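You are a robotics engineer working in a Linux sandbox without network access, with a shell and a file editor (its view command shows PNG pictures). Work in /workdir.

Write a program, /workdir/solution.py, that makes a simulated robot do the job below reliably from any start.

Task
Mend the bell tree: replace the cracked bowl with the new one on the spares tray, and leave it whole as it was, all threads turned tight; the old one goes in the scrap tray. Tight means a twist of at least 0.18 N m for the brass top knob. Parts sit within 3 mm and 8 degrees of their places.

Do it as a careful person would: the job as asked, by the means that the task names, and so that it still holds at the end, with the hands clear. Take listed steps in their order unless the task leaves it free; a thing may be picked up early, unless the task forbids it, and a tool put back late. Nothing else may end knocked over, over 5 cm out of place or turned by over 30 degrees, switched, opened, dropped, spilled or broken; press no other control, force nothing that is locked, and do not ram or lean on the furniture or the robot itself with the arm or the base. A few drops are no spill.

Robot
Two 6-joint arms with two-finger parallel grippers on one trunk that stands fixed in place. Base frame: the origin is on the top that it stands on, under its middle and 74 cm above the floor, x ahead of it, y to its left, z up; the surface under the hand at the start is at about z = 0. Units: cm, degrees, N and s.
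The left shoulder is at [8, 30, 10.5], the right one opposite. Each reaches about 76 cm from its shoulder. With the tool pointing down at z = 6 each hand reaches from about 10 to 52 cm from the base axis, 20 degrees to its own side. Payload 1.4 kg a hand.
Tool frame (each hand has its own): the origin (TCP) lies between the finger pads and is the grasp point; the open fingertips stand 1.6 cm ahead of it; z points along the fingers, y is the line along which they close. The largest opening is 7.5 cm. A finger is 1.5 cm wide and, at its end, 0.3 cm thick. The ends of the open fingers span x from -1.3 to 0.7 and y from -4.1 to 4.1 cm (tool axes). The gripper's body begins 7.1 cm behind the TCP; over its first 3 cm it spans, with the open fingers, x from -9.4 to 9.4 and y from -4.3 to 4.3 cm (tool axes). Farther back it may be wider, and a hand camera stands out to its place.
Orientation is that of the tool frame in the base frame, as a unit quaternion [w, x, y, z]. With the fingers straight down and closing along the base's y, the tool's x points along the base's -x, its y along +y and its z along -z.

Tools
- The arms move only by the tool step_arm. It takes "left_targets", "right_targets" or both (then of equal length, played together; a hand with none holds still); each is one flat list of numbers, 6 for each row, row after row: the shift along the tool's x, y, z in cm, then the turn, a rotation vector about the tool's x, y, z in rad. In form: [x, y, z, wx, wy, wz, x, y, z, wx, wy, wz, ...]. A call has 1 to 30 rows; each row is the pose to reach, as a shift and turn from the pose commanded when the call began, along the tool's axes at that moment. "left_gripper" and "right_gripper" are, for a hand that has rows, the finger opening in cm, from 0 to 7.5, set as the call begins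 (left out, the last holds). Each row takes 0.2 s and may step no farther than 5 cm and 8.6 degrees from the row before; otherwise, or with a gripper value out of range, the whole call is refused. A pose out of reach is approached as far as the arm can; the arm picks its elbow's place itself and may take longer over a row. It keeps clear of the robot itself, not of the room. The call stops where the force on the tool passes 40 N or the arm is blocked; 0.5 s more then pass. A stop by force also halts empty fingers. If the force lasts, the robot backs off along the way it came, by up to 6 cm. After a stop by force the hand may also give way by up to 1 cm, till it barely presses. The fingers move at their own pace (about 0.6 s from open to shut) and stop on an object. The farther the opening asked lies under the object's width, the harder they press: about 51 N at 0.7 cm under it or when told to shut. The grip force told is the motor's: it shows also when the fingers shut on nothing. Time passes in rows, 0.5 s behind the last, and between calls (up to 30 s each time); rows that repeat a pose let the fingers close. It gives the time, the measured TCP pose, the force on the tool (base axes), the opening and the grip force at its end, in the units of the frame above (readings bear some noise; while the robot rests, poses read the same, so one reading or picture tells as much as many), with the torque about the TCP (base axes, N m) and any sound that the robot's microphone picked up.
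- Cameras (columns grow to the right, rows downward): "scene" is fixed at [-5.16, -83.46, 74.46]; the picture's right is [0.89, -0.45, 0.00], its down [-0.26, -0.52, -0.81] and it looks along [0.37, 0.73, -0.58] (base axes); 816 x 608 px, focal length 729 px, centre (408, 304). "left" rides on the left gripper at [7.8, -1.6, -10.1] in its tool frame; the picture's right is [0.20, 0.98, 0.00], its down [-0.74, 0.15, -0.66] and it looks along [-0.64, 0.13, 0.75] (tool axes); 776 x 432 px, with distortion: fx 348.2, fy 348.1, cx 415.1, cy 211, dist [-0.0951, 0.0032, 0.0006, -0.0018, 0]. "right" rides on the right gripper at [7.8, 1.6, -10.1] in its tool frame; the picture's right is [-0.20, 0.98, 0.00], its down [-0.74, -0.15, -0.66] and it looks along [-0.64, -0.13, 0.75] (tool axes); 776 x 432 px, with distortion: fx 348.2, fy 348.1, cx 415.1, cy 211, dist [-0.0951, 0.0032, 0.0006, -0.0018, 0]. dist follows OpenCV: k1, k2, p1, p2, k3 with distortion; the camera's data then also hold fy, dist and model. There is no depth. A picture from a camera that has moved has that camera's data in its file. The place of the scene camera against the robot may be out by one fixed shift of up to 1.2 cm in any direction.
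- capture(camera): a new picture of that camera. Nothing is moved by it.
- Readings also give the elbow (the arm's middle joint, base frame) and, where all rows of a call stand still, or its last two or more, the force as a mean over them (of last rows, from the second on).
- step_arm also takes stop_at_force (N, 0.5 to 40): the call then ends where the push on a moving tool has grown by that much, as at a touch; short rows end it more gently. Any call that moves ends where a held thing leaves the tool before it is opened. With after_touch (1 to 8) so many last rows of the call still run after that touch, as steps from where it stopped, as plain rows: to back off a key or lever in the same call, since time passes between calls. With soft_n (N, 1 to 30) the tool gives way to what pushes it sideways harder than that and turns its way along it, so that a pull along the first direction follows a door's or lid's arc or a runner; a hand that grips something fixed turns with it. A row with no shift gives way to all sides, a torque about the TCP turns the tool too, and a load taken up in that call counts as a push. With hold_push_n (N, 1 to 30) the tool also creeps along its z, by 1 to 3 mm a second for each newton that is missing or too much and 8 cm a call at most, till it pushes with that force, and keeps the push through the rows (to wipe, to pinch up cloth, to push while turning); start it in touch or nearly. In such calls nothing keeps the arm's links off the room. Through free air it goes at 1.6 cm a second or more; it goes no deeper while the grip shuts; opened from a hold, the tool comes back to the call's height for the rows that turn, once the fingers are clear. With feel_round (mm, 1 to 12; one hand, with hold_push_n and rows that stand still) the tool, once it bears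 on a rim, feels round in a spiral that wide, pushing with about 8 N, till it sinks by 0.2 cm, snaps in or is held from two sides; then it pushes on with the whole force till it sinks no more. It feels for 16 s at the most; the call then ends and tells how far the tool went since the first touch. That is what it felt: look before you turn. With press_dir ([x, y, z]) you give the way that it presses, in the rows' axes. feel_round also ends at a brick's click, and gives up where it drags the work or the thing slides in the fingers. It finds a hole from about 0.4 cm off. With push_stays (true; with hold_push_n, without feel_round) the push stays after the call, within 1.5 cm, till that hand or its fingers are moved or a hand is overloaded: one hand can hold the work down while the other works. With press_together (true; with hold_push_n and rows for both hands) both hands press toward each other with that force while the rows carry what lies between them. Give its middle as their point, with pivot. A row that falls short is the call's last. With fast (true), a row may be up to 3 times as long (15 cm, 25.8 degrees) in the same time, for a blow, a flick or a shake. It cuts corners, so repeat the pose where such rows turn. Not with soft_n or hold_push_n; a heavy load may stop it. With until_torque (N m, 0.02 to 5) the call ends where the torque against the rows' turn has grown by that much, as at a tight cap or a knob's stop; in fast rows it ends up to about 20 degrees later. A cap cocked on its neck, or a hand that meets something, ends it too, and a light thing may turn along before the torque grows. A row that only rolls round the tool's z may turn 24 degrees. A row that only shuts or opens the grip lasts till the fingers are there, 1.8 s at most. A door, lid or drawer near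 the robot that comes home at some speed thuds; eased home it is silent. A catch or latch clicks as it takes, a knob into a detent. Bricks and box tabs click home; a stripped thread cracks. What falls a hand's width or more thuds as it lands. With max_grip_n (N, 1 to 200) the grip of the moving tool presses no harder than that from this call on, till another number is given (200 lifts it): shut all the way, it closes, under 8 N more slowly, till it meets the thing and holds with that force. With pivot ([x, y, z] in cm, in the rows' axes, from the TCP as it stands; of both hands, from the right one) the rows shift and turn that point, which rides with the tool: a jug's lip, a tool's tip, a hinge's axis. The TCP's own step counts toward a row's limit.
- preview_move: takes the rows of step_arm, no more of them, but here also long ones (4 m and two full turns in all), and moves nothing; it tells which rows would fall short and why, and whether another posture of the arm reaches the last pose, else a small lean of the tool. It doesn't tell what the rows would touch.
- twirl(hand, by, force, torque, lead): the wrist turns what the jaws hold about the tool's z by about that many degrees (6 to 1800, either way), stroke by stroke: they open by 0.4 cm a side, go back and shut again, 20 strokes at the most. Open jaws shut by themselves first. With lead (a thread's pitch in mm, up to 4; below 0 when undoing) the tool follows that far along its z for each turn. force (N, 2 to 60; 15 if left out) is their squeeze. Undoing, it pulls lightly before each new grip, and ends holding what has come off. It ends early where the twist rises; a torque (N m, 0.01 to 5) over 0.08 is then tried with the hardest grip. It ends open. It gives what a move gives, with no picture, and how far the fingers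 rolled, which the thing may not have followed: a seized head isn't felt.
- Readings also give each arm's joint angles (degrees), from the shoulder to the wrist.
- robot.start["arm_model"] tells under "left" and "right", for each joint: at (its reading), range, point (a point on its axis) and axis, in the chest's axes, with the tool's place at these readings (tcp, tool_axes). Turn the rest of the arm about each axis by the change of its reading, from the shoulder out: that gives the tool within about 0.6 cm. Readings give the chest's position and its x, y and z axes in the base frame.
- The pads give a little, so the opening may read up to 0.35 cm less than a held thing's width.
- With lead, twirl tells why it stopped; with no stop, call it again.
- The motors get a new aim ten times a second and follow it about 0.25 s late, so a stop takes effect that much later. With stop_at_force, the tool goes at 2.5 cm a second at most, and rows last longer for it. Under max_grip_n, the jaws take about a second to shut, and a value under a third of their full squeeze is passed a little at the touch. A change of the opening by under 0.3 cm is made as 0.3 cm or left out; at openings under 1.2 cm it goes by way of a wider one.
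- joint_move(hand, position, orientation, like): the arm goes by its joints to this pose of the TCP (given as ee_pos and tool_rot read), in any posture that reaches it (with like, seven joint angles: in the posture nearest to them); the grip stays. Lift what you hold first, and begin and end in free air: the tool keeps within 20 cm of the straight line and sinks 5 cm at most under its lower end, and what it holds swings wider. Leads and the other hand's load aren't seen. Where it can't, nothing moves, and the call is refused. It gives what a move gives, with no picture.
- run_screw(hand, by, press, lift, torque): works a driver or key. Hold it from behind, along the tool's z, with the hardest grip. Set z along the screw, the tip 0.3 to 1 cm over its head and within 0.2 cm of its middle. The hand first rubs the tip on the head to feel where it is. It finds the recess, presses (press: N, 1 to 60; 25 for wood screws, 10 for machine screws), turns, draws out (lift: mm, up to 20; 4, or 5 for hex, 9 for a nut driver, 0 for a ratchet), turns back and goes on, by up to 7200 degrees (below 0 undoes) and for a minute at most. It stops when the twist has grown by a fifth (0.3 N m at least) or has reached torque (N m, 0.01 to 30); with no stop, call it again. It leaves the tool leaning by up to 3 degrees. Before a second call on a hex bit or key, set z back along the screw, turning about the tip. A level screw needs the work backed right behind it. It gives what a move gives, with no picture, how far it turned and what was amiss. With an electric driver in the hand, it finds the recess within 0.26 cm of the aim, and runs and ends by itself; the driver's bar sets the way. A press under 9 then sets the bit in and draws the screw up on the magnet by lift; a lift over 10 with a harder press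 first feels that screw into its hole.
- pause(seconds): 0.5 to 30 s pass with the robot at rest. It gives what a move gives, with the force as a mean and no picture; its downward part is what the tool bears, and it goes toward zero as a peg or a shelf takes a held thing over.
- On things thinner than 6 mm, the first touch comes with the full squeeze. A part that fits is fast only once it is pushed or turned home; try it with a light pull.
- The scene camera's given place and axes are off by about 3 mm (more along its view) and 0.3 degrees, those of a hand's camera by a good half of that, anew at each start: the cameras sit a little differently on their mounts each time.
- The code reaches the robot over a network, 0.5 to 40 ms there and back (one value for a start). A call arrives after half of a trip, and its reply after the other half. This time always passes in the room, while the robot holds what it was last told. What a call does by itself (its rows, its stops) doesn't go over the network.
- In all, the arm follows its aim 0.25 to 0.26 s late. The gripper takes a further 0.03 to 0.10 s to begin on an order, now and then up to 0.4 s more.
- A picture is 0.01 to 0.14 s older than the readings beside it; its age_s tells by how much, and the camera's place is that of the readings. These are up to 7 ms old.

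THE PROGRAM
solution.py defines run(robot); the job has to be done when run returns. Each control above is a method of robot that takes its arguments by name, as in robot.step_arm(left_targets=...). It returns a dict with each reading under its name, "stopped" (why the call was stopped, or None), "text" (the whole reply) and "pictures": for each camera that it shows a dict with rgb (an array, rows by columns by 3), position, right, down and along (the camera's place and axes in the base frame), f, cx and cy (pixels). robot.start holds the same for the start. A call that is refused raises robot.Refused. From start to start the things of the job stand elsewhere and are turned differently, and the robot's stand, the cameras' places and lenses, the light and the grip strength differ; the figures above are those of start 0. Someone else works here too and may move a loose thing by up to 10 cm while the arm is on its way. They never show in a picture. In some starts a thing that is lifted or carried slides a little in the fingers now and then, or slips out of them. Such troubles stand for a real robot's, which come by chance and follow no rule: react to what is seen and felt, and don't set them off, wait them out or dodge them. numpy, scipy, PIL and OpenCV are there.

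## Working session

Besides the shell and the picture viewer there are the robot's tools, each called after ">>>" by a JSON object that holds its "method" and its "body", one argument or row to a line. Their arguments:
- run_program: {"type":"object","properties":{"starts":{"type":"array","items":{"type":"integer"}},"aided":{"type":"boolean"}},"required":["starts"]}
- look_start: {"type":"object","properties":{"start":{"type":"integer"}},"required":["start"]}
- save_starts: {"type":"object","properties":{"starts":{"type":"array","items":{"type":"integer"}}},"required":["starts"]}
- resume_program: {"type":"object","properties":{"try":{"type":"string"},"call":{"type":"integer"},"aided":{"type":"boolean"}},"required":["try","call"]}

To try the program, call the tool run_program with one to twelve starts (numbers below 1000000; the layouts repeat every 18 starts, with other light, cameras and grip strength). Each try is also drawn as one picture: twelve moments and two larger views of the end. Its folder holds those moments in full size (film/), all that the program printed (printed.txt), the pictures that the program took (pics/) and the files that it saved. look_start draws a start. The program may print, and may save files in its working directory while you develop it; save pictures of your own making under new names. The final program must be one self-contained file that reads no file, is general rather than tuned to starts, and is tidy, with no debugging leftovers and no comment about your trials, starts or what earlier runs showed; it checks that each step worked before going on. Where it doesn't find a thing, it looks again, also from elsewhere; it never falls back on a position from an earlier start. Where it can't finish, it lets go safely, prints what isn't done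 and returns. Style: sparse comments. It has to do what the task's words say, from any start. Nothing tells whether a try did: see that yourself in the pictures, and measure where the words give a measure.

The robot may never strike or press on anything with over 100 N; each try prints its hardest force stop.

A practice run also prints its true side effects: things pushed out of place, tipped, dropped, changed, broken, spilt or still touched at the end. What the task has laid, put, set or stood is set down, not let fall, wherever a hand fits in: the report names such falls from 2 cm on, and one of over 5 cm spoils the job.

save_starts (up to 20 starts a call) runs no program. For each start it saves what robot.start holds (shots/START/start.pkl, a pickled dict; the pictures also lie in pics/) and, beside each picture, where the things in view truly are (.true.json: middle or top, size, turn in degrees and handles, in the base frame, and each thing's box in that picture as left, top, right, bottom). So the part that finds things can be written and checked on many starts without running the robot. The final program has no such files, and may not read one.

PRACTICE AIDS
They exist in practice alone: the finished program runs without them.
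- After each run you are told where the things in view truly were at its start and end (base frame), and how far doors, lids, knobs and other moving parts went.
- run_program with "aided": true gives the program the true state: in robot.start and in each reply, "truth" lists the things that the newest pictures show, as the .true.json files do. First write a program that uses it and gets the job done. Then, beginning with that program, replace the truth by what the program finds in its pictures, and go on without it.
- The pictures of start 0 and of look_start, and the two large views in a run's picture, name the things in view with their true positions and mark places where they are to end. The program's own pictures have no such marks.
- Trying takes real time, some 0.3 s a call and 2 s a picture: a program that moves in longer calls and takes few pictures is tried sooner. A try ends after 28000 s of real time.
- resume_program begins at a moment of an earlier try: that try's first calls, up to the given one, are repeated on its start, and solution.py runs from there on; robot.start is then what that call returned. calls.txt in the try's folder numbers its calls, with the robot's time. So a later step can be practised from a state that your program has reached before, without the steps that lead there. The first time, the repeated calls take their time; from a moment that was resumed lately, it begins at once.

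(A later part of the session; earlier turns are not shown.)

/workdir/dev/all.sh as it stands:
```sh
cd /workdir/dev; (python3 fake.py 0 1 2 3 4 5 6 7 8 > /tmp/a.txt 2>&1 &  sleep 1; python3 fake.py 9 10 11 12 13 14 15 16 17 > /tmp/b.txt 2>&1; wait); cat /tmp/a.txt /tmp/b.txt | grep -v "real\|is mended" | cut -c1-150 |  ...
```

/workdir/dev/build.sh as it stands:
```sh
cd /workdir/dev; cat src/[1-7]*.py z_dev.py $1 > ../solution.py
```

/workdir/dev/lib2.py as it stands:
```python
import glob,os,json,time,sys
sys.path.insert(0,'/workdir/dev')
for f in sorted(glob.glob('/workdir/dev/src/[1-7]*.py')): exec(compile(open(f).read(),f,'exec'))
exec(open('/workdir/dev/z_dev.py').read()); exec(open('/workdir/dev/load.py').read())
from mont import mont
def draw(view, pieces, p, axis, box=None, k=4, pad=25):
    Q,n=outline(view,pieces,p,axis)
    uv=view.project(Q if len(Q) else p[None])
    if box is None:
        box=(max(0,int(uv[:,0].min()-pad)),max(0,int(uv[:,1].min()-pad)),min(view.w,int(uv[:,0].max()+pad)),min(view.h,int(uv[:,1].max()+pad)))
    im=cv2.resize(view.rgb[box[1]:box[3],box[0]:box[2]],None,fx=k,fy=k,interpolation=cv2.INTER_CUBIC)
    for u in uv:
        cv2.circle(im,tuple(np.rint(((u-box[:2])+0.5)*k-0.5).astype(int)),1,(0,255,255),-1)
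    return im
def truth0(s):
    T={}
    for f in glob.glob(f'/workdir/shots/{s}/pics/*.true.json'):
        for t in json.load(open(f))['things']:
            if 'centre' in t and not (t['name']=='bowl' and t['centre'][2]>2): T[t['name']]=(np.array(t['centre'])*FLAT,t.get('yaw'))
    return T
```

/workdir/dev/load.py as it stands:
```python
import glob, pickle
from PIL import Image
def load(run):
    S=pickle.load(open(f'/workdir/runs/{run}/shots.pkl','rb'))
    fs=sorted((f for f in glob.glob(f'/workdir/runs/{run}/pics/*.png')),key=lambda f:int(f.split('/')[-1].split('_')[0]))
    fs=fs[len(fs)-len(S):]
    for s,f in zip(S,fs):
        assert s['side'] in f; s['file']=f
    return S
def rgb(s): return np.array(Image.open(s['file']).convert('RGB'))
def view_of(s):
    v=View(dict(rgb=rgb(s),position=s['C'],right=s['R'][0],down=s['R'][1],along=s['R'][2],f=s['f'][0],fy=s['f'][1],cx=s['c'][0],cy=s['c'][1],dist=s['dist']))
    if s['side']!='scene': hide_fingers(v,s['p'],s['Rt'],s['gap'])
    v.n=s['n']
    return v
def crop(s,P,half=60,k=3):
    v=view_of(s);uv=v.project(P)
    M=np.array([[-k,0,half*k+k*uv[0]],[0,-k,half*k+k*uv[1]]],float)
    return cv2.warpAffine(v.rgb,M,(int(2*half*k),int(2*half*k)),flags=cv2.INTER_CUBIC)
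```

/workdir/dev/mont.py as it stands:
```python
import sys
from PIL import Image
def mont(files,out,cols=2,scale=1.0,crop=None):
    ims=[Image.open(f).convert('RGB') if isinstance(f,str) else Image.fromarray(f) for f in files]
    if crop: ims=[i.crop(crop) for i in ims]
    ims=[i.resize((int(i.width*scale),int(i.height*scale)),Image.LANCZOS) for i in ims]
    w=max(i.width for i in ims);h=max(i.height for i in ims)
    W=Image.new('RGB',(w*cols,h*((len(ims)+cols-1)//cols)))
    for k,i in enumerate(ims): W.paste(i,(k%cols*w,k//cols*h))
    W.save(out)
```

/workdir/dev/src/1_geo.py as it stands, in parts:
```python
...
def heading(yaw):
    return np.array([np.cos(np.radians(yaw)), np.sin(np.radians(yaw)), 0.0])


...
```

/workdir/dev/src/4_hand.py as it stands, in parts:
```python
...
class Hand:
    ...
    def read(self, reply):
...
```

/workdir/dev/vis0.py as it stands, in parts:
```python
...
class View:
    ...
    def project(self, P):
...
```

```bash
cd /workdir/dev; ls ../shots/1/pics | head; cat > t27.py <<'EOF'
exec(open('/workdir/dev/lib2.py').read())
ims=[]
for s in (1,3,14,9):
    st=pickle.load(open(f'/workdir/shots/{s}/start.pkl','rb'));v=View(st['pictures']['scene']);im=v.rgb.copy()
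    for r,c in ((30.5,(0,255,0)),(38.5,(0,255,255)),(46.5,(255,0,0)),(56.5,(255,0,255))):
        for a in range(-10,91,3):
            cv2.circle(im,tuple(np.rint(v.project(np.array([8,30,0])+r*heading(a))).astype(int)),1,c,-1)
    for x in (60,70):
        for y in range(-40,90,5): cv2.circle(im,tuple(np.rint(v.project(np.array([x,y,0.]))).astype(int)),1,(0,0,255),-1)
    ims.append(cv2.resize(im[40:400,100:620],None,fx=1.5,fy=1.5))
mont(ims,'/workdir/pics/z.png',2)
EOF
python3 t27.py
```

```text
000_left.json
000_left.png
000_left.true.json
000_right.json
000_right.png
000_right.true.json
000_scene.json
000_scene.png
000_scene.true.json
```

View /workdir/pics/z.png

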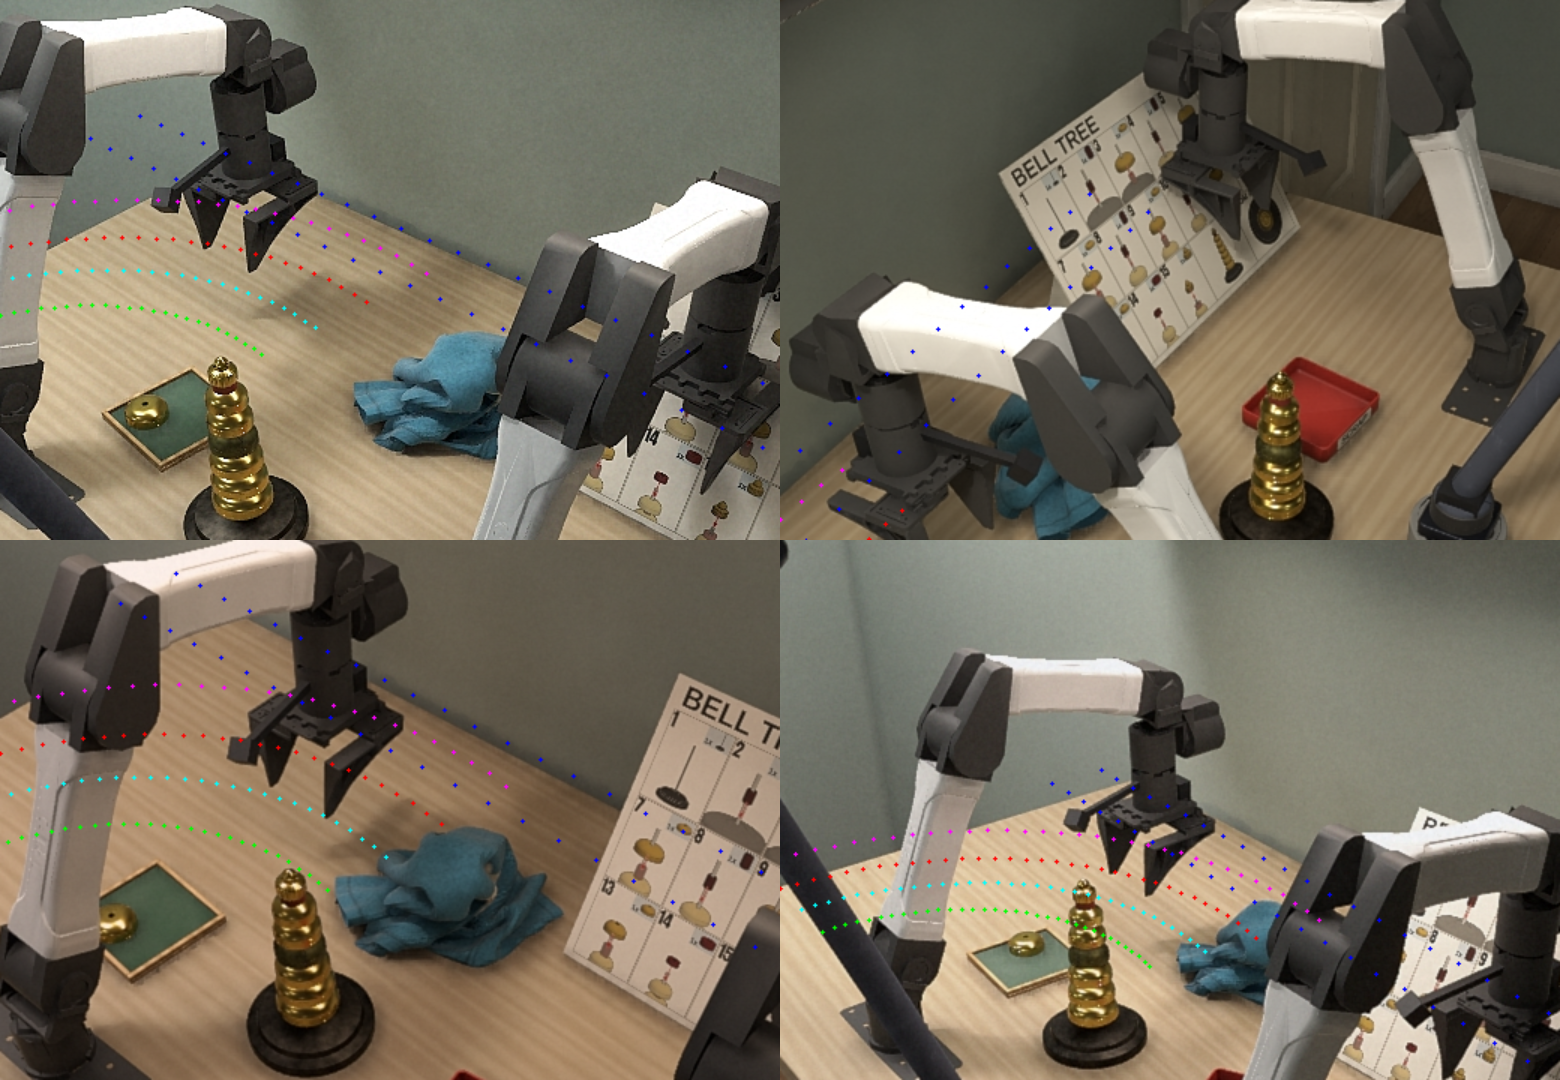

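```bash
cd /workdir/dev; bash all.sh 2>&1 | grep -v "fall" | cut -c1-100 | paste - - ; grep -h spots /tmp/fake/log{1,3,9,14,15}.txt | cut -c1-150; bash build.sh
```

```text
start 0	  t 532 calls 513 pics 115 turns 0.0 scrap [-0.1 -0.2  0.4] bad [('the knob', array([20.4, 10. , 18.
start 1	  t 528 calls 502 pics 116 turns 0.0 scrap [-0.1  0.3  0.4] bad [('the knob', array([16.5,  4.4, 18.
start 2	  t 523 calls 499 pics 115 turns 0.0 scrap [-0.1 -0.   0.4] bad [('the knob', array([22.3, -0.1, 18.
start 3	  t 532 calls 501 pics 115 turns 0.0 scrap [-0.1 -0.2  0.4] bad [('the knob', array([18.1,  5.2, 18.
start 4	  t 524 calls 500 pics 115 turns 0.0 scrap [-0.2 -0.1  0.4] bad [('the knob', array([23.8,  9.2, 18.
start 5	  t 549 calls 533 pics 115 turns 0.0 scrap [-0.2 -0.1  0.4] bad [('the knob', array([16.7, 13.1, 18.
start 6	  t 515 calls 503 pics 115 turns 0.0 scrap [-0.1 -0.2  0.4] bad [('the knob', array([26.9,  8.2, 18.
start 7	  t 527 calls 499 pics 115 turns 0.0 scrap [-0.1 -0.1  0.4] bad [('the knob', array([22.8,  6.1, 18.
start 8	  t 538 calls 511 pics 115 turns 0.0 scrap [-0.1 -0.   0.4] bad [('the knob', array([17.4,  6.2, 18.
start 9	  t 532 calls 508 pics 114 turns 0.0 scrap [-0.1 -0.2  0.4] bad [('the knob', array([23.7, 15.3, 18.
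start 10	  t 527 calls 510 pics 115 turns 0.0 scrap [-0.1 -0.1  0.4] bad [('the knob', array([22.4,  8.9, 18.
start 11	  t 531 calls 509 pics 115 turns 0.0 scrap [-0.1 -0.1  0.4] bad [('the knob', array([20.8,  7.5, 18.
start 12	  t 539 calls 510 pics 115 turns 0.0 scrap [-0.1 -0.1  0.4] bad [('the knob', array([20. ,  8.6, 18.
start 13	  t 526 calls 499 pics 115 turns 0.0 scrap [-0.  -0.1  0.4] bad [('the knob', array([19.4,  0.2, 18.
start 14	  t 529 calls 509 pics 115 turns 0.0 scrap [-0.1 -0.1  0.4] bad [('the knob', array([23.3, 13.8, 18.
start 15	  t 517 calls 500 pics 115 turns 0.0 scrap [-0.1 -0.1  0.4] bad [('the knob', array([24.5,  7.2, 18.
start 16	  t 534 calls 509 pics 115 turns 0.0 scrap [-0.1 -0.1  0.4] bad [('the knob', array([22.7, -5.2, 18.
start 17	  t 521 calls 506 pics 118 turns 0.0 scrap [-0.1 -0.2  0.4] bad [('the knob', array([24.2,  7.2, 18.
[52 43 10s] spots [36.27 26.27  0.  ] [36.2  34.23  0.  ] [43.92 23.3   0.  ] [34.08 41.91  0.  ] [30.03 48.77  0.  ] [44.48 31.33  0.  ] [24.36 54.35
[49 39 10s] spots [36.19 34.25  0.  ] [43.91 23.32  0.  ] [34.07 41.93  0.  ] [44.47 31.35  0.  ] [30.02 48.79  0.  ] [24.35 54.37  0.  ] [43.35 39.32
[47 38 9s] spots [31.87 46.15  0.  ] [44.49 29.32  0.  ] [26.8 52.3  0. ] [43.79 37.34  0.  ] [20.32 56.92  0.  ] [41.44 45.03  0.  ] [37.54 52.07  0.
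[50 40 11s] spots [36.2  34.23  0.  ] [34.08 41.91  0.  ] [44.49 29.32  0.  ] [30.03 48.77  0.  ] [43.79 37.34  0.  ] [24.36 54.35  0.  ] [41.44 45.03
[50 34 10s] spots [43.92 23.31  0.  ] [33.41 43.37  0.  ] [44.48 31.34  0.  ] [29.02 50.01  0.  ] [43.36 39.31  0.  ] [23.06 55.29  0.  ] [52.15 24.33
```

>>> {"method": "run_program", "body": {
  "starts": [69,70,74,75,76,78,79,80,82,83,84,85],
  "aided": true
}}

```text
start 69: the program ran to its end; ended at 763 s after 623 calls; force stops 0; side effects: none; picture: runs/020_start69/film.png
truly, at the start (base frame, cm): bell tree stand middle [24.8, 6.9, 10.1], turned -75.0 degrees; bowl middle [24.8, 6.9, 4.6], turned -75.0 degrees; bowl middle [24.8, 6.9, 7.1], turned -75.0 degrees; bowl middle [24.8, 6.9, 9.6], turned -75.0 degrees; bowl middle [34.4, 29.3, 1.5], turned 168.0 degrees; bowl middle [24.8, 6.9, 14.6], turned -75.0 degrees; bowl middle [24.8, 6.9, 17.0], turned -75.0 degrees; red collar middle [24.8, 6.9, 18.4], turned -75.0 degrees; brass top knob middle [24.8, 6.9, 20.2], turned -75.0 degrees; cracked bowl middle [24.8, 6.9, 12.1], turned -75.0 degrees; scrap tray top [27.3, -13.7, 0.4], turned -92.0 degrees; spares tray middle [31.7, 30.7, 0.6], turned -126.0 degrees; bell tree leaflet middle [55.2, -25.6, 13.3], turned -94.0 degrees; scrap tray middle [27.3, -13.7, 1.3], turned -92.0 degrees; blue t-shirt middle [48.7, 8.1, 3.2], its own corners (two of the hem, then the upper outer ends) [[56.6, 8.5, 0.1], [49.4, 7.7, 0.1], [43.8, 17.9, 0.1], [54.2, 0.4, 0.1]], the middle of its top edge [40.3, 10.3, 0.5], 20% lying open
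truly, at the end (base frame, cm): bell tree stand middle [24.8, 6.9, 10.1], turned -76.0 degrees; bowl middle [24.8, 6.9, 4.6], turned -77.0 degrees; bowl middle [24.8, 6.9, 7.1], turned -79.0 degrees; bowl middle [24.8, 6.9, 9.6], turned -80.0 degrees; bowl middle [24.8, 7.0, 12.0], turned 129.0 degrees; bowl middle [24.8, 6.9, 14.5], turned -80.0 degrees; bowl middle [24.9, 7.0, 17.0], turned -85.0 degrees; red collar middle [24.9, 7.0, 18.4], turned -87.0 degrees; brass top knob middle [24.8, 6.9, 20.1], turned -112.0 degrees; cracked bowl middle [27.2, -13.6, 1.3], turned -100.0 degrees; scrap tray top [27.3, -13.7, 0.4], turned -92.0 degrees; spares tray middle [31.7, 30.7, 0.6], turned -126.0 degrees; bell tree leaflet middle [55.2, -25.6, 13.3], turned -94.0 degrees; scrap tray middle [27.3, -13.7, 1.3], turned -92.0 degrees; blue t-shirt middle [48.7, 8.1, 3.2], its own corners (two of the hem, then the upper outer ends) [[56.6, 8.5, 0.1], [49.4, 7.7, 0.1], [43.8, 17.9, 0.1], [54.2, 0.4, 0.1]], the middle of its top edge [40.3, 10.3, 0.5], 20% lying open
The bell tree is mended.

start 70: the program ran to its end; ended at 755 s after 602 calls; force stops 0; side effects: none; picture: runs/020_start70/film.png
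truly, at the start (base frame, cm): bell tree stand middle [23.0, -5.5, 10.1], turned -89.0 degrees; bowl middle [23.0, -5.5, 4.6], turned -89.0 degrees; bowl middle [23.0, -5.5, 7.1], turned -89.0 degrees; bowl middle [23.0, -5.5, 9.6], turned -89.0 degrees; bowl middle [19.1, 19.5, 1.5], turned 148.0 degrees; bowl middle [23.0, -5.5, 14.6], turned -89.0 degrees; bowl middle [23.0, -5.5, 17.0], turned -89.0 degrees; red collar middle [23.0, -5.5, 18.4], turned -89.0 degrees; brass top knob middle [23.0, -5.5, 20.2], turned -89.0 degrees; cracked bowl middle [23.0, -5.5, 12.1], turned -89.0 degrees; scrap tray top [24.6, -22.3, 0.4], turned -76.0 degrees; bell tree leaflet middle [53.6, -41.0, 13.3], turned -89.0 degrees; scrap tray middle [24.6, -22.3, 1.3], turned -76.0 degrees; spares tray middle [21.7, 21.4, 0.6], turned -101.0 degrees; blue t-shirt middle [43.7, -1.9, 3.2], its own corners (two of the hem, then the upper outer ends) [[51.6, -1.5, 0.1], [44.4, -2.3, 0.1], [38.8, 7.9, 0.1], [49.2, -9.6, 0.1]], the middle of its top edge [35.3, 0.3, 0.5], 20% lying open
truly, at the end (base frame, cm): bell tree stand middle [23.0, -5.5, 10.1], turned -89.0 degrees; bowl middle [22.9, -5.5, 4.6], turned -91.0 degrees; bowl middle [22.9, -5.5, 7.1], turned -93.0 degrees; bowl middle [22.9, -5.5, 9.6], turned -94.0 degrees; bowl middle [23.0, -5.6, 12.0], turned -147.0 degrees; bowl middle [23.0, -5.5, 14.5], turned -117.0 degrees; bowl middle [23.0, -5.5, 17.0], turned -121.0 degrees; red collar middle [23.0, -5.5, 18.4], turned -117.0 degrees; brass top knob middle [23.0, -5.5, 20.1], turned -149.0 degrees; cracked bowl middle [24.7, -22.6, 1.3], turned -167.0 degrees; scrap tray top [24.6, -22.3, 0.4], turned -76.0 degrees; scrap tray middle [24.6, -22.3, 1.3], turned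 -76.0 degrees; spares tray middle [21.7, 21.4, 0.6], turned -101.0 degrees; bell tree leaflet middle [53.6, -41.0, 13.3], turned -89.0 degrees; blue t-shirt middle [43.7, -1.9, 3.2], its own corners (two of the hem, then the upper outer ends) [[51.6, -1.5, 0.1], [44.4, -2.3, 0.1], [38.8, 7.9, 0.1], [49.2, -9.6, 0.1]], the middle of its top edge [35.3, 0.3, 0.5], 20% lying open
The bell tree is mended.

start 74: the program ran to its end; ended at 740 s after 623 calls; force stops 0; side effects: none; picture: runs/020_start74/film.png
truly, at the start (base frame, cm): bell tree stand middle [22.6, -0.4, 10.1], turned -90.0 degrees; bowl middle [22.6, -0.4, 4.6], turned -90.0 degrees; bowl middle [22.6, -0.4, 7.1], turned -90.0 degrees; bowl middle [22.6, -0.4, 9.6], turned -90.0 degrees; bowl middle [29.8, 22.4, 1.5], turned -88.0 degrees; bowl middle [22.6, -0.4, 14.6], turned -90.0 degrees; bowl middle [22.6, -0.4, 17.0], turned -90.0 degrees; red collar middle [22.6, -0.4, 18.4], turned -90.0 degrees; brass top knob middle [22.6, -0.4, 20.2], turned -90.0 degrees; cracked bowl middle [22.6, -0.4, 12.1], turned -90.0 degrees; scrap tray top [28.2, -23.8, 0.4], turned -91.0 degrees; bell tree leaflet middle [55.3, -36.3, 13.3], turned -92.0 degrees; scrap tray middle [28.2, -23.8, 1.3], turned -91.0 degrees; spares tray middle [28.4, 19.5, 0.6], turned -76.0 degrees; blue t-shirt middle [48.7, -1.9, 3.2], its own corners (two of the hem, then the upper outer ends) [[56.6, -1.5, 0.1], [49.4, -2.3, 0.1], [43.8, 7.9, 0.1], [54.2, -9.6, 0.1]], the middle of its top edge [40.3, 0.3, 0.5], 20% lying open
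truly, at the end (base frame, cm): bell tree stand middle [22.6, -0.5, 10.1], turned -90.0 degrees; bowl middle [22.6, -0.5, 4.6], turned -92.0 degrees; bowl middle [22.6, -0.5, 7.1], turned -93.0 degrees; bowl middle [22.6, -0.5, 9.6], turned -94.0 degrees; bowl middle [22.6, -0.5, 12.0], turned -100.0 degrees; bowl middle [22.6, -0.5, 14.5], turned -103.0 degrees; bowl middle [22.6, -0.5, 17.0], turned -105.0 degrees; red collar middle [22.6, -0.4, 18.4], turned -103.0 degrees; brass top knob middle [22.6, -0.5, 20.1], turned 67.0 degrees; cracked bowl middle [28.1, -24.3, 1.3], turned -170.0 degrees; scrap tray top [28.2, -23.8, 0.4], turned -91.0 degrees; scrap tray middle [28.2, -23.8, 1.3], turned -91.0 degrees; spares tray middle [28.4, 19.5, 0.6], turned -76.0 degrees; bell tree leaflet middle [55.3, -36.3, 13.3], turned -92.0 degrees; blue t-shirt middle [48.7, -1.9, 3.2], its own corners (two of the hem, then the upper outer ends) [[56.6, -1.5, 0.1], [49.4, -2.3, 0.1], [43.8, 7.9, 0.1], [54.2, -9.6, 0.1]], the middle of its top edge [40.3, 0.3, 0.5], 20% lying open
The bell tree is mended.

start 75: the program ran to its end; ended at 758 s after 648 calls; force stops 0; side effects: none; picture: runs/020_start75/film.png
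truly, at the start (base frame, cm): bell tree stand middle [18.4, 5.0, 10.1], turned -87.0 degrees; bowl middle [18.4, 5.0, 4.6], turned -87.0 degrees; bowl middle [18.4, 5.0, 7.1], turned -87.0 degrees; bowl middle [18.4, 5.0, 9.6], turned -87.0 degrees; bowl middle [27.4, 31.0, 1.5], turned -139.0 degrees; bowl middle [18.4, 5.0, 14.6], turned -87.0 degrees; bowl middle [18.4, 5.0, 17.0], turned -87.0 degrees; red collar middle [18.4, 5.0, 18.4], turned -87.0 degrees; brass top knob middle [18.4, 5.0, 20.2], turned -87.0 degrees; cracked bowl middle [18.4, 5.0, 12.1], turned -87.0 degrees; scrap tray top [22.4, -11.9, 0.4], turned -98.0 degrees; bell tree leaflet middle [51.3, -25.6, 13.3], turned -94.0 degrees; spares tray middle [24.3, 30.5, 0.6], turned -86.0 degrees; blue t-shirt middle [43.7, 8.1, 3.2], its own corners (two of the hem, then the upper outer ends) [[51.6, 8.5, 0.1], [44.4, 7.7, 0.1], [38.8, 17.9, 0.1], [49.2, 0.4, 0.1]], the middle of its top edge [35.3, 10.3, 0.5], 20% lying open; scrap tray middle [22.4, -11.9, 1.3], turned -98.0 degrees; light switch rocker middle [68.4, -40.0, 45.3], turned to 7.0 degrees (shut -7.0, open 7.0)
truly, at the end (base frame, cm): bell tree stand middle [18.4, 5.1, 10.1], turned -88.0 degrees; bowl middle [18.4, 5.1, 4.6], turned -89.0 degrees; bowl middle [18.4, 5.1, 7.1], turned -90.0 degrees; bowl middle [18.4, 5.1, 9.6], turned -92.0 degrees; bowl middle [18.5, 5.1, 12.0], turned 108.0 degrees; bowl middle [18.5, 5.1, 14.5], turned -101.0 degrees; bowl middle [18.5, 5.1, 17.0], turned -102.0 degrees; red collar middle [18.4, 5.0, 18.4], turned -104.0 degrees; brass top knob middle [18.4, 5.1, 20.1], turned -35.0 degrees; cracked bowl middle [22.6, -12.3, 1.3], turned -140.0 degrees; scrap tray top [22.4, -11.9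, 0.4], turned -98.0 degrees; spares tray middle [24.5, 30.7, 0.6], turned -87.0 degrees; bell tree leaflet middle [51.3, -25.6, 13.3], turned -94.0 degrees; scrap tray middle [22.4, -11.9, 1.3], turned -98.0 degrees; blue t-shirt middle [43.8, 8.0, 2.8], its own corners (two of the hem, then the upper outer ends) [[51.6, 8.5, 0.1], [44.4, 7.7, 0.1], [38.8, 17.9, 0.1], [49.2, 0.4, 0.1]], the middle of its top edge [35.3, 10.3, 0.5], 20% lying open
truly, parts that move: light switch rocker turns from -7 (shut) to 7 (open) degrees: 7 at the start, 7 to 7 on the way, 7 at the end
The bell tree is mended.

start 76: the program ran to its end; ended at 725 s after 601 calls; force stops 0; side effects: none; picture: runs/020_start76/film.png
truly, at the start (base frame, cm): bell tree stand middle [24.1, 9.0, 10.1], turned -114.0 degrees; bowl middle [24.1, 9.0, 4.6], turned -114.0 degrees; bowl middle [24.1, 9.0, 7.1], turned -114.0 degrees; bowl middle [24.1, 9.0, 9.6], turned -114.0 degrees; bowl middle [30.8, 34.0, 1.5], turned -33.0 degrees; bowl middle [24.1, 9.0, 14.6], turned -114.0 degrees; bowl middle [24.1, 9.0, 17.0], turned -114.0 degrees; red collar middle [24.1, 9.0, 18.4], turned -114.0 degrees; brass top knob middle [24.1, 9.0, 20.2], turned -114.0 degrees; cracked bowl middle [24.1, 9.0, 12.1], turned -114.0 degrees; bell tree leaflet middle [54.5, -29.0, 13.3], turned -88.0 degrees; spares tray middle [29.7, 31.9, 0.6], turned -95.0 degrees; scrap tray middle [27.6, -14.1, 1.3], turned -92.0 degrees; blue t-shirt middle [48.7, 8.1, 3.2], its own corners (two of the hem, then the upper outer ends) [[56.6, 8.5, 0.1], [49.4, 7.7, 0.1], [43.8, 17.9, 0.1], [54.2, 0.4, 0.1]], the middle of its top edge [40.3, 10.3, 0.5], 20% lying open
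truly, at the end (base frame, cm): bell tree stand middle [24.2, 9.0, 10.1], turned -114.0 degrees; bowl middle [24.2, 9.0, 4.6], turned -116.0 degrees; bowl middle [24.2, 9.0, 7.1], turned -117.0 degrees; bowl middle [24.2, 9.0, 9.6], turned -119.0 degrees; bowl middle [24.2, 9.0, 12.0], turned -127.0 degrees; bowl middle [24.2, 9.0, 14.5], turned -117.0 degrees; bowl middle [24.2, 9.0, 17.0], turned -123.0 degrees; red collar middle [24.2, 9.0, 18.4], turned -126.0 degrees; brass top knob middle [24.2, 9.0, 20.1], turned -170.0 degrees; cracked bowl middle [27.4, -14.3, 1.3], turned -143.0 degrees; scrap tray top [27.6, -14.1, 0.4], turned -92.0 degrees; spares tray middle [29.7, 31.9, 0.6], turned -95.0 degrees; bell tree leaflet middle [54.5, -29.0, 13.3], turned -88.0 degrees; scrap tray middle [27.6, -14.1, 1.3], turned -92.0 degrees; blue t-shirt middle [48.7, 8.1, 3.2], its own corners (two of the hem, then the upper outer ends) [[56.6, 8.5, 0.1], [49.4, 7.7, 0.1], [43.8, 17.9, 0.1], [54.2, 0.4, 0.1]], the middle of its top edge [40.3, 10.3, 0.5], 20% lying open
The bell tree is mended.

start 78: the program ran to its end; ended at 287 s after 248 calls; force stops 0; side effects: none; picture: runs/020_start78/film.png
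truly, at the start (base frame, cm): bell tree stand middle [27.2, 8.0, 10.1], turned -68.0 degrees; bowl middle [27.2, 8.0, 4.6], turned -68.0 degrees; bowl middle [27.2, 8.0, 7.1], turned -68.0 degrees; bowl middle [27.2, 8.0, 9.6], turned -68.0 degrees; bowl middle [23.9, 23.9, 1.5], turned 61.0 degrees; bowl middle [27.2, 8.0, 14.6], turned -68.0 degrees; bowl middle [27.2, 8.0, 17.0], turned -68.0 degrees; red collar middle [27.2, 8.0, 18.4], turned -68.0 degrees; brass top knob middle [27.2, 8.0, 20.2], turned -68.0 degrees; cracked bowl middle [27.2, 8.0, 12.1], turned -68.0 degrees; scrap tray top [27.7, -17.2, 0.4], turned -84.0 degrees; bell tree leaflet middle [56.3, -33.7, 13.3], turned -76.0 degrees; spares tray middle [25.5, 24.4, 0.6], turned -97.0 degrees; scrap tray middle [27.7, -17.2, 1.3], turned -84.0 degrees; blue t-shirt middle [48.7, 3.1, 3.2], its own corners (two of the hem, then the upper outer ends) [[56.6, 3.5, 0.1], [49.4, 2.7, 0.1], [43.8, 12.9, 0.1], [54.2, -4.6, 0.1]], the middle of its top edge [40.3, 5.3, 0.5], 20% lying open
truly, at the end (base frame, cm): bell tree stand middle [27.2, 8.0, 10.1], turned -68.0 degrees; bowl middle [23.9, 23.9, 1.5], turned 61.0 degrees; bowl middle [27.2, 8.0, 14.6], turned -68.0 degrees; wooden spacer middle [27.2, 8.0, 16.6], turned -68.0 degrees; bowl middle [42.8, 58.8, 0.9], turned 25.0 degrees; red collar middle [44.3, 23.3, 0.5], turned -32.0 degrees; brass top knob middle [44.5, 31.4, 1.3], turned 15.0 degrees; scrap tray top [27.7, -17.2, 0.4], turned -84.0 degrees; spares tray middle [25.5, 24.4, 0.6], turned -97.0 degrees; scrap tray middle [27.7, -17.2, 1.3], turned -84.0 degrees; bell tree leaflet middle [56.3, -33.7, 13.3], turned -76.0 degrees; blue t-shirt middle [48.7, 3.1, 3.2],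 its own corners (two of the hem, then the upper outer ends) [[56.6, 3.5, 0.1], [49.4, 2.7, 0.1], [43.8, 12.9, 0.1], [54.2, -4.6, 0.1]], the middle of its top edge [40.3, 5.3, 0.5], 20% lying open
Not done: taking off bowl 6, and all that follows (there is no room to lay bowl 6 down).

start 79: the program ran to its end; ended at 729 s after 620 calls; force stops 0; side effects: none; picture: runs/020_start79/film.png
truly, at the start (base frame, cm): bell tree stand middle [23.1, 5.8, 10.1], turned -129.0 degrees; bowl middle [23.1, 5.8, 4.6], turned -129.0 degrees; bowl middle [23.1, 5.8, 7.1], turned -129.0 degrees; bowl middle [23.1, 5.8, 9.6], turned -129.0 degrees; bowl middle [30.3, 33.2, 1.5], turned 22.0 degrees; bowl middle [23.1, 5.8, 14.6], turned -129.0 degrees; bowl middle [23.1, 5.8, 17.0], turned -129.0 degrees; red collar middle [23.1, 5.8, 18.4], turned -129.0 degrees; brass top knob middle [23.1, 5.8, 20.2], turned -129.0 degrees; cracked bowl middle [23.1, 5.8, 12.1], turned -129.0 degrees; scrap tray top [28.9, -12.9, 0.4], turned -99.0 degrees; bell tree leaflet middle [53.7, -25.5, 13.3], turned -93.0 degrees; spares tray middle [28.7, 30.8, 0.6], turned -97.0 degrees; scrap tray middle [28.9, -12.9, 1.3], turned -99.0 degrees; blue t-shirt middle [48.7, 8.1, 3.2], its own corners (two of the hem, then the upper outer ends) [[56.6, 8.5, 0.1], [49.4, 7.7, 0.1], [43.8, 17.9, 0.1], [54.2, 0.4, 0.1]], the middle of its top edge [40.3, 10.3, 0.5], 20% lying open
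truly, at the end (base frame, cm): bell tree stand middle [23.1, 5.8, 10.1], turned -130.0 degrees; bowl middle [23.1, 5.8, 4.6], turned -131.0 degrees; bowl middle [23.1, 5.8, 7.1], turned -132.0 degrees; bowl middle [23.1, 5.8, 9.6], turned -134.0 degrees; bowl middle [23.1, 5.8, 12.0], turned -87.0 degrees; bowl middle [23.2, 5.8, 14.5], turned -140.0 degrees; bowl middle [23.2, 5.9, 17.0], turned -146.0 degrees; red collar middle [23.2, 5.9, 18.4], turned -141.0 degrees; brass top knob middle [23.1, 5.8, 20.1], turned -168.0 degrees; cracked bowl middle [28.9, -13.1, 1.3], turned -159.0 degrees; scrap tray top [28.9, -12.9, 0.4], turned -99.0 degrees; spares tray middle [28.7, 30.8, 0.6], turned -97.0 degrees; bell tree leaflet middle [53.7, -25.5, 13.3], turned -93.0 degrees; scrap tray middle [28.9, -12.9, 1.3], turned -99.0 degrees; blue t-shirt middle [48.7, 8.1, 3.2], its own corners (two of the hem, then the upper outer ends) [[56.6, 8.5, 0.1], [49.4, 7.7, 0.1], [43.8, 17.9, 0.1], [54.2, 0.4, 0.1]], the middle of its top edge [40.3, 10.3, 0.5], 20% lying open
The bell tree is mended.

start 80: the program ran to its end; ended at 789 s after 655 calls; force stops 0; side effects: none; picture: runs/020_start80/film.png
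truly, at the start (base frame, cm): bell tree stand middle [17.6, 6.0, 10.1], turned -51.0 degrees; bowl middle [17.6, 6.0, 4.6], turned -51.0 degrees; bowl middle [17.6, 6.0, 7.1], turned -51.0 degrees; bowl middle [17.6, 6.0, 9.6], turned -51.0 degrees; bowl middle [27.0, 27.9, 1.5], turned 69.0 degrees; bowl middle [17.6, 6.0, 14.6], turned -51.0 degrees; bowl middle [17.6, 6.0, 17.0], turned -51.0 degrees; red collar middle [17.6, 6.0, 18.4], turned -51.0 degrees; brass top knob middle [17.6, 6.0, 20.2], turned -51.0 degrees; cracked bowl middle [17.6, 6.0, 12.1], turned -51.0 degrees; scrap tray top [29.3, -13.0, 0.4], turned -97.0 degrees; bell tree leaflet middle [53.7, -26.3, 13.3], turned -82.0 degrees; spares tray middle [29.3, 27.8, 0.6], turned -79.0 degrees; scrap tray middle [29.3, -13.0, 1.3], turned -97.0 degrees; blue t-shirt middle [48.7, 8.1, 3.2], its own corners (two of the hem, then the upper outer ends) [[56.6, 8.5, 0.1], [49.4, 7.7, 0.1], [43.8, 17.9, 0.1], [54.2, 0.4, 0.1]], the middle of its top edge [40.3, 10.3, 0.5], 20% lying open
truly, at the end (base frame, cm): bell tree stand middle [17.6, 6.1, 10.1], turned -52.0 degrees; bowl middle [17.6, 6.1, 4.6], turned -54.0 degrees; bowl middle [17.6, 6.1, 7.1], turned -56.0 degrees; bowl middle [17.6, 6.1, 9.6], turned -57.0 degrees; bowl middle [17.7, 6.2, 12.0], turned -4.0 degrees; bowl middle [17.6, 6.2, 14.5], turned -63.0 degrees; bowl middle [17.6, 6.2, 17.0], turned -66.0 degrees; red collar middle [17.7, 6.2, 18.4], turned -59.0 degrees; brass top knob middle [17.6, 6.1, 20.1], turned -78.0 degrees; cracked bowl middle [29.1, -13.3, 1.3], turned -91.0 degrees; scrap tray top [29.4, -12.8, 0.4], turned -97.0 degrees; spares tray middle [29.3, 27.8, 0.6], turned -79.0 degrees; bell tree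 leaflet middle [53.7, -26.3, 13.3], turned -82.0 degrees; scrap tray middle [29.4, -12.8, 1.3], turned -97.0 degrees; blue t-shirt middle [48.7, 8.1, 3.2], its own corners (two of the hem, then the upper outer ends) [[56.6, 8.5, 0.1], [49.4, 7.7, 0.1], [43.8, 17.9, 0.1], [54.2, 0.4, 0.1]], the middle of its top edge [40.3, 10.3, 0.5], 20% lying open
The bell tree is mended.

start 82: the program ran to its end; ended at 740 s after 591 calls; force stops 0; side effects: none; picture: runs/020_start82/film.png
truly, at the start (base frame, cm): bell tree stand middle [22.7, 8.7, 10.1], turned -141.0 degrees; bowl middle [22.7, 8.7, 4.6], turned -141.0 degrees; bowl middle [22.7, 8.7, 7.1], turned -141.0 degrees; bowl middle [22.7, 8.7, 9.6], turned -141.0 degrees; bowl middle [29.7, 32.5, 1.5], turned -146.0 degrees; bowl middle [22.7, 8.7, 14.6], turned -141.0 degrees; bowl middle [22.7, 8.7, 17.0], turned -141.0 degrees; red collar middle [22.7, 8.7, 18.4], turned -141.0 degrees; brass top knob middle [22.7, 8.7, 20.2], turned -141.0 degrees; cracked bowl middle [22.7, 8.7, 12.1], turned -141.0 degrees; scrap tray top [26.9, -13.0, 0.4], turned -71.0 degrees; spares tray middle [26.5, 30.3, 0.6], turned -107.0 degrees; bell tree leaflet middle [58.0, -24.3, 13.3], turned -92.0 degrees; scrap tray middle [26.9, -13.0, 1.3], turned -71.0 degrees; blue t-shirt middle [48.7, 8.1, 3.2], its own corners (two of the hem, then the upper outer ends) [[56.6, 8.5, 0.1], [49.4, 7.7, 0.1], [43.8, 17.9, 0.1], [54.2, 0.4, 0.1]], the middle of its top edge [40.3, 10.3, 0.5], 20% lying open
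truly, at the end (base frame, cm): bell tree stand middle [22.7, 8.7, 10.1], turned -142.0 degrees; bowl middle [22.7, 8.7, 4.6], turned -143.0 degrees; bowl middle [22.7, 8.7, 7.1], turned -144.0 degrees; bowl middle [22.7, 8.7, 9.5], turned -145.0 degrees; bowl middle [22.6, 8.8, 12.0], turned 126.0 degrees; bowl middle [22.7, 8.7, 14.5], turned -146.0 degrees; bowl middle [22.7, 8.8, 17.0], turned -149.0 degrees; red collar middle [22.7, 8.7, 18.4], turned -150.0 degrees; brass top knob middle [22.7, 8.7, 20.1], turned 146.0 degrees; cracked bowl middle [26.8, -14.2, 1.3], turned 160.0 degrees; scrap tray top [26.9, -13.0, 0.4], turned -71.0 degrees; spares tray middle [26.5, 30.3, 0.6], turned -107.0 degrees; scrap tray middle [26.9, -13.0, 1.3], turned -71.0 degrees; bell tree leaflet middle [58.0, -24.3, 13.3], turned -92.0 degrees; blue t-shirt middle [48.7, 8.1, 3.2], its own corners (two of the hem, then the upper outer ends) [[56.6, 8.5, 0.1], [49.4, 7.7, 0.1], [43.8, 17.9, 0.1], [54.2, 0.4, 0.1]], the middle of its top edge [40.3, 10.3, 0.5], 20% lying open
The bell tree is mended.

start 83: the program ran to its end; ended at 764 s after 615 calls; force stops 0; side effects: none; picture: runs/020_start83/film.png
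truly, at the start (base frame, cm): bell tree stand middle [21.1, 7.3, 10.1], turned -108.0 degrees; bowl middle [21.1, 7.3, 4.6], turned -108.0 degrees; bowl middle [21.1, 7.3, 7.1], turned -108.0 degrees; bowl middle [21.1, 7.3, 9.6], turned -108.0 degrees; bowl middle [34.4, 28.8, 1.5], turned 148.0 degrees; bowl middle [21.1, 7.3, 14.6], turned -108.0 degrees; bowl middle [21.1, 7.3, 17.0], turned -108.0 degrees; red collar middle [21.1, 7.3, 18.4], turned -108.0 degrees; brass top knob middle [21.1, 7.3, 20.2], turned -108.0 degrees; cracked bowl middle [21.1, 7.3, 12.1], turned -108.0 degrees; scrap tray top [28.7, -13.5, 0.4], turned -102.0 degrees; spares tray middle [31.8, 30.4, 0.6], turned -86.0 degrees; bell tree leaflet middle [56.6, -25.1, 13.3], turned -97.0 degrees; scrap tray middle [28.7, -13.5, 1.3], turned -102.0 degrees; blue t-shirt middle [48.7, 8.1, 3.2], its own corners (two of the hem, then the upper outer ends) [[56.6, 8.5, 0.1], [49.4, 7.7, 0.1], [43.8, 17.9, 0.1], [54.2, 0.4, 0.1]], the middle of its top edge [40.3, 10.3, 0.5], 20% lying open
truly, at the end (base frame, cm): bell tree stand middle [21.1, 7.4, 10.1], turned -109.0 degrees; bowl middle [21.1, 7.4, 4.6], turned -110.0 degrees; bowl middle [21.1, 7.4, 7.1], turned -112.0 degrees; bowl middle [21.1, 7.4, 9.6], turned -113.0 degrees; bowl middle [21.1, 7.4, 12.0], turned 125.0 degrees; bowl middle [21.1, 7.3, 14.5], turned -116.0 degrees; bowl middle [21.1, 7.3, 17.0], turned -118.0 degrees; red collar middle [21.1, 7.4, 18.4], turned -119.0 degrees; brass top knob middle [21.1, 7.4, 20.1], turned 175.0 degrees; cracked bowl middle [28.7, -13.7, 1.3], turned -140.0 degrees; scrap tray top [28.7, -13.5, 0.4], turned -102.0 degrees; spares tray middle [31.8, 30.4, 0.6], turned -86.0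 degrees; scrap tray middle [28.7, -13.5, 1.3], turned -102.0 degrees; bell tree leaflet middle [56.6, -25.1, 13.3], turned -97.0 degrees; blue t-shirt middle [48.7, 8.1, 3.2], its own corners (two of the hem, then the upper outer ends) [[56.6, 8.5, 0.1], [49.4, 7.7, 0.1], [43.8, 17.9, 0.1], [54.2, 0.4, 0.1]], the middle of its top edge [40.3, 10.3, 0.5], 20% lying open
The bell tree is mended.

start 84: the program ran to its end; ended at 756 s after 605 calls; force stops 0; side effects: none; picture: runs/020_start84/film.png
truly, at the start (base frame, cm): bell tree stand middle [20.3, 8.4, 10.1], turned -69.0 degrees; bowl middle [20.3, 8.4, 4.6], turned -69.0 degrees; bowl middle [20.3, 8.4, 7.1], turned -69.0 degrees; bowl middle [20.3, 8.4, 9.6], turned -69.0 degrees; bowl middle [29.3, 36.0, 1.5], turned 11.0 degrees; bowl middle [20.3, 8.4, 14.6], turned -69.0 degrees; bowl middle [20.3, 8.4, 17.0], turned -69.0 degrees; red collar middle [20.3, 8.4, 18.4], turned -69.0 degrees; brass top knob middle [20.3, 8.4, 20.2], turned -69.0 degrees; cracked bowl middle [20.3, 8.4, 12.1], turned -69.0 degrees; bell tree leaflet middle [57.1, -25.3, 13.3], turned -84.0 degrees; spares tray middle [28.0, 37.0, 0.6], turned -90.0 degrees; blue t-shirt middle [48.7, 13.1, 3.2], its own corners (two of the hem, then the upper outer ends) [[56.6, 13.5, 0.1], [49.4, 12.7, 0.1], [43.8, 22.9, 0.1], [54.2, 5.4, 0.1]], the middle of its top edge [40.3, 15.3, 0.5], 20% lying open; scrap tray middle [29.4, -8.8, 1.3], turned -91.0 degrees; souvenir bell tray middle [36.5, -26.0, -32.3], turned -90.0 degrees
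truly, at the end (base frame, cm): bell tree stand middle [20.3, 8.4, 10.1], turned -70.0 degrees; bowl middle [20.3, 8.4, 4.6], turned -71.0 degrees; bowl middle [20.3, 8.4, 7.1], turned -72.0 degrees; bowl middle [20.3, 8.4, 9.6], turned -74.0 degrees; bowl middle [20.3, 8.4, 12.0], turned -25.0 degrees; bowl middle [20.3, 8.3, 14.5], turned -77.0 degrees; bowl middle [20.4, 8.3, 17.0], turned -76.0 degrees; red collar middle [20.4, 8.3, 18.4], turned -98.0 degrees; brass top knob middle [20.3, 8.4, 20.1], turned -12.0 degrees; cracked bowl middle [29.6, -8.8, 1.3], turned -97.0 degrees; scrap tray top [29.4, -8.8, 0.4], turned -91.0 degrees; spares tray middle [28.0, 37.0, 0.6], turned -90.0 degrees; bell tree leaflet middle [57.1, -25.3, 13.3], turned -84.0 degrees; scrap tray middle [29.4, -8.8, 1.3], turned -91.0 degrees; blue t-shirt middle [48.7, 13.1, 3.2], its own corners (two of the hem, then the upper outer ends) [[56.6, 13.5, 0.1], [49.4, 12.7, 0.1], [43.8, 22.9, 0.1], [54.2, 5.4, 0.1]], the middle of its top edge [40.3, 15.3, 0.5], 20% lying open
The bell tree is mended.

start 85: the program ran to its end; ended at 771 s after 624 calls; force stops 0; side effects: none; picture: runs/020_start85/film.png
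truly, at the start (base frame, cm): bell tree stand middle [19.7, -0.1, 10.1], turned -33.0 degrees; bowl middle [19.7, -0.1, 4.6], turned -33.0 degrees; bowl middle [19.7, -0.1, 7.1], turned -33.0 degrees; bowl middle [19.7, -0.1, 9.6], turned -33.0 degrees; bowl middle [30.5, 18.5, 1.5], turned 94.0 degrees; bowl middle [19.7, -0.1, 14.6], turned -33.0 degrees; bowl middle [19.7, -0.1, 17.0], turned -33.0 degrees; red collar middle [19.7, -0.1, 18.4], turned -33.0 degrees; brass top knob middle [19.7, -0.1, 20.2], turned -32.0 degrees; cracked bowl middle [19.7, -0.1, 12.1], turned -33.0 degrees; scrap tray top [27.8, -21.8, 0.4], turned -88.0 degrees; spares tray middle [30.5, 18.5, 0.6], turned -86.0 degrees; bell tree leaflet middle [56.1, -38.4, 13.3], turned -89.0 degrees; scrap tray middle [27.8, -21.8, 1.3], turned -88.0 degrees; blue t-shirt middle [48.7, -1.9, 3.2], its own corners (two of the hem, then the upper outer ends) [[56.6, -1.5, 0.1], [49.4, -2.3, 0.1], [43.8, 7.9, 0.1], [54.2, -9.6, 0.1]], the middle of its top edge [40.3, 0.3, 0.5], 20% lying open
truly, at the end (base frame, cm): bell tree stand middle [19.7, -0.1, 10.1], turned -33.0 degrees; bowl middle [19.7, -0.1, 4.6], turned -34.0 degrees; bowl middle [19.7, -0.1, 7.1], turned -35.0 degrees; bowl middle [19.7, -0.1, 9.6], turned -37.0 degrees; bowl middle [19.8, 0.0, 12.0], turned 78.0 degrees; bowl middle [19.7, 0.0, 14.5], turned -41.0 degrees; bowl middle [19.8, -0.2, 17.0], turned -42.0 degrees; red collar middle [19.8, -0.2, 18.4], turned -43.0 degrees; brass top knob middle [19.7, -0.1, 20.1], turned 3.0 degrees; cracked bowl middle [27.6, -22.3, 1.3], turned -103.0 degrees; scrap tray top [27.7, -22.2, 0.4], turned -88.0 degrees; scrap tray middle [27.7, -22.2, 1.3], turned -88.0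 degrees; spares tray middle [30.5, 18.5, 0.6], turned -86.0 degrees; bell tree leaflet middle [56.1, -38.4, 13.3], turned -89.0 degrees; blue t-shirt middle [48.7, -1.9, 3.2], its own corners (two of the hem, then the upper outer ends) [[56.6, -1.5, 0.1], [49.4, -2.3, 0.1], [43.8, 7.9, 0.1], [54.2, -9.6, 0.1]], the middle of its top edge [40.3, 0.3, 0.5], 20% lying open
The bell tree is mended.
```

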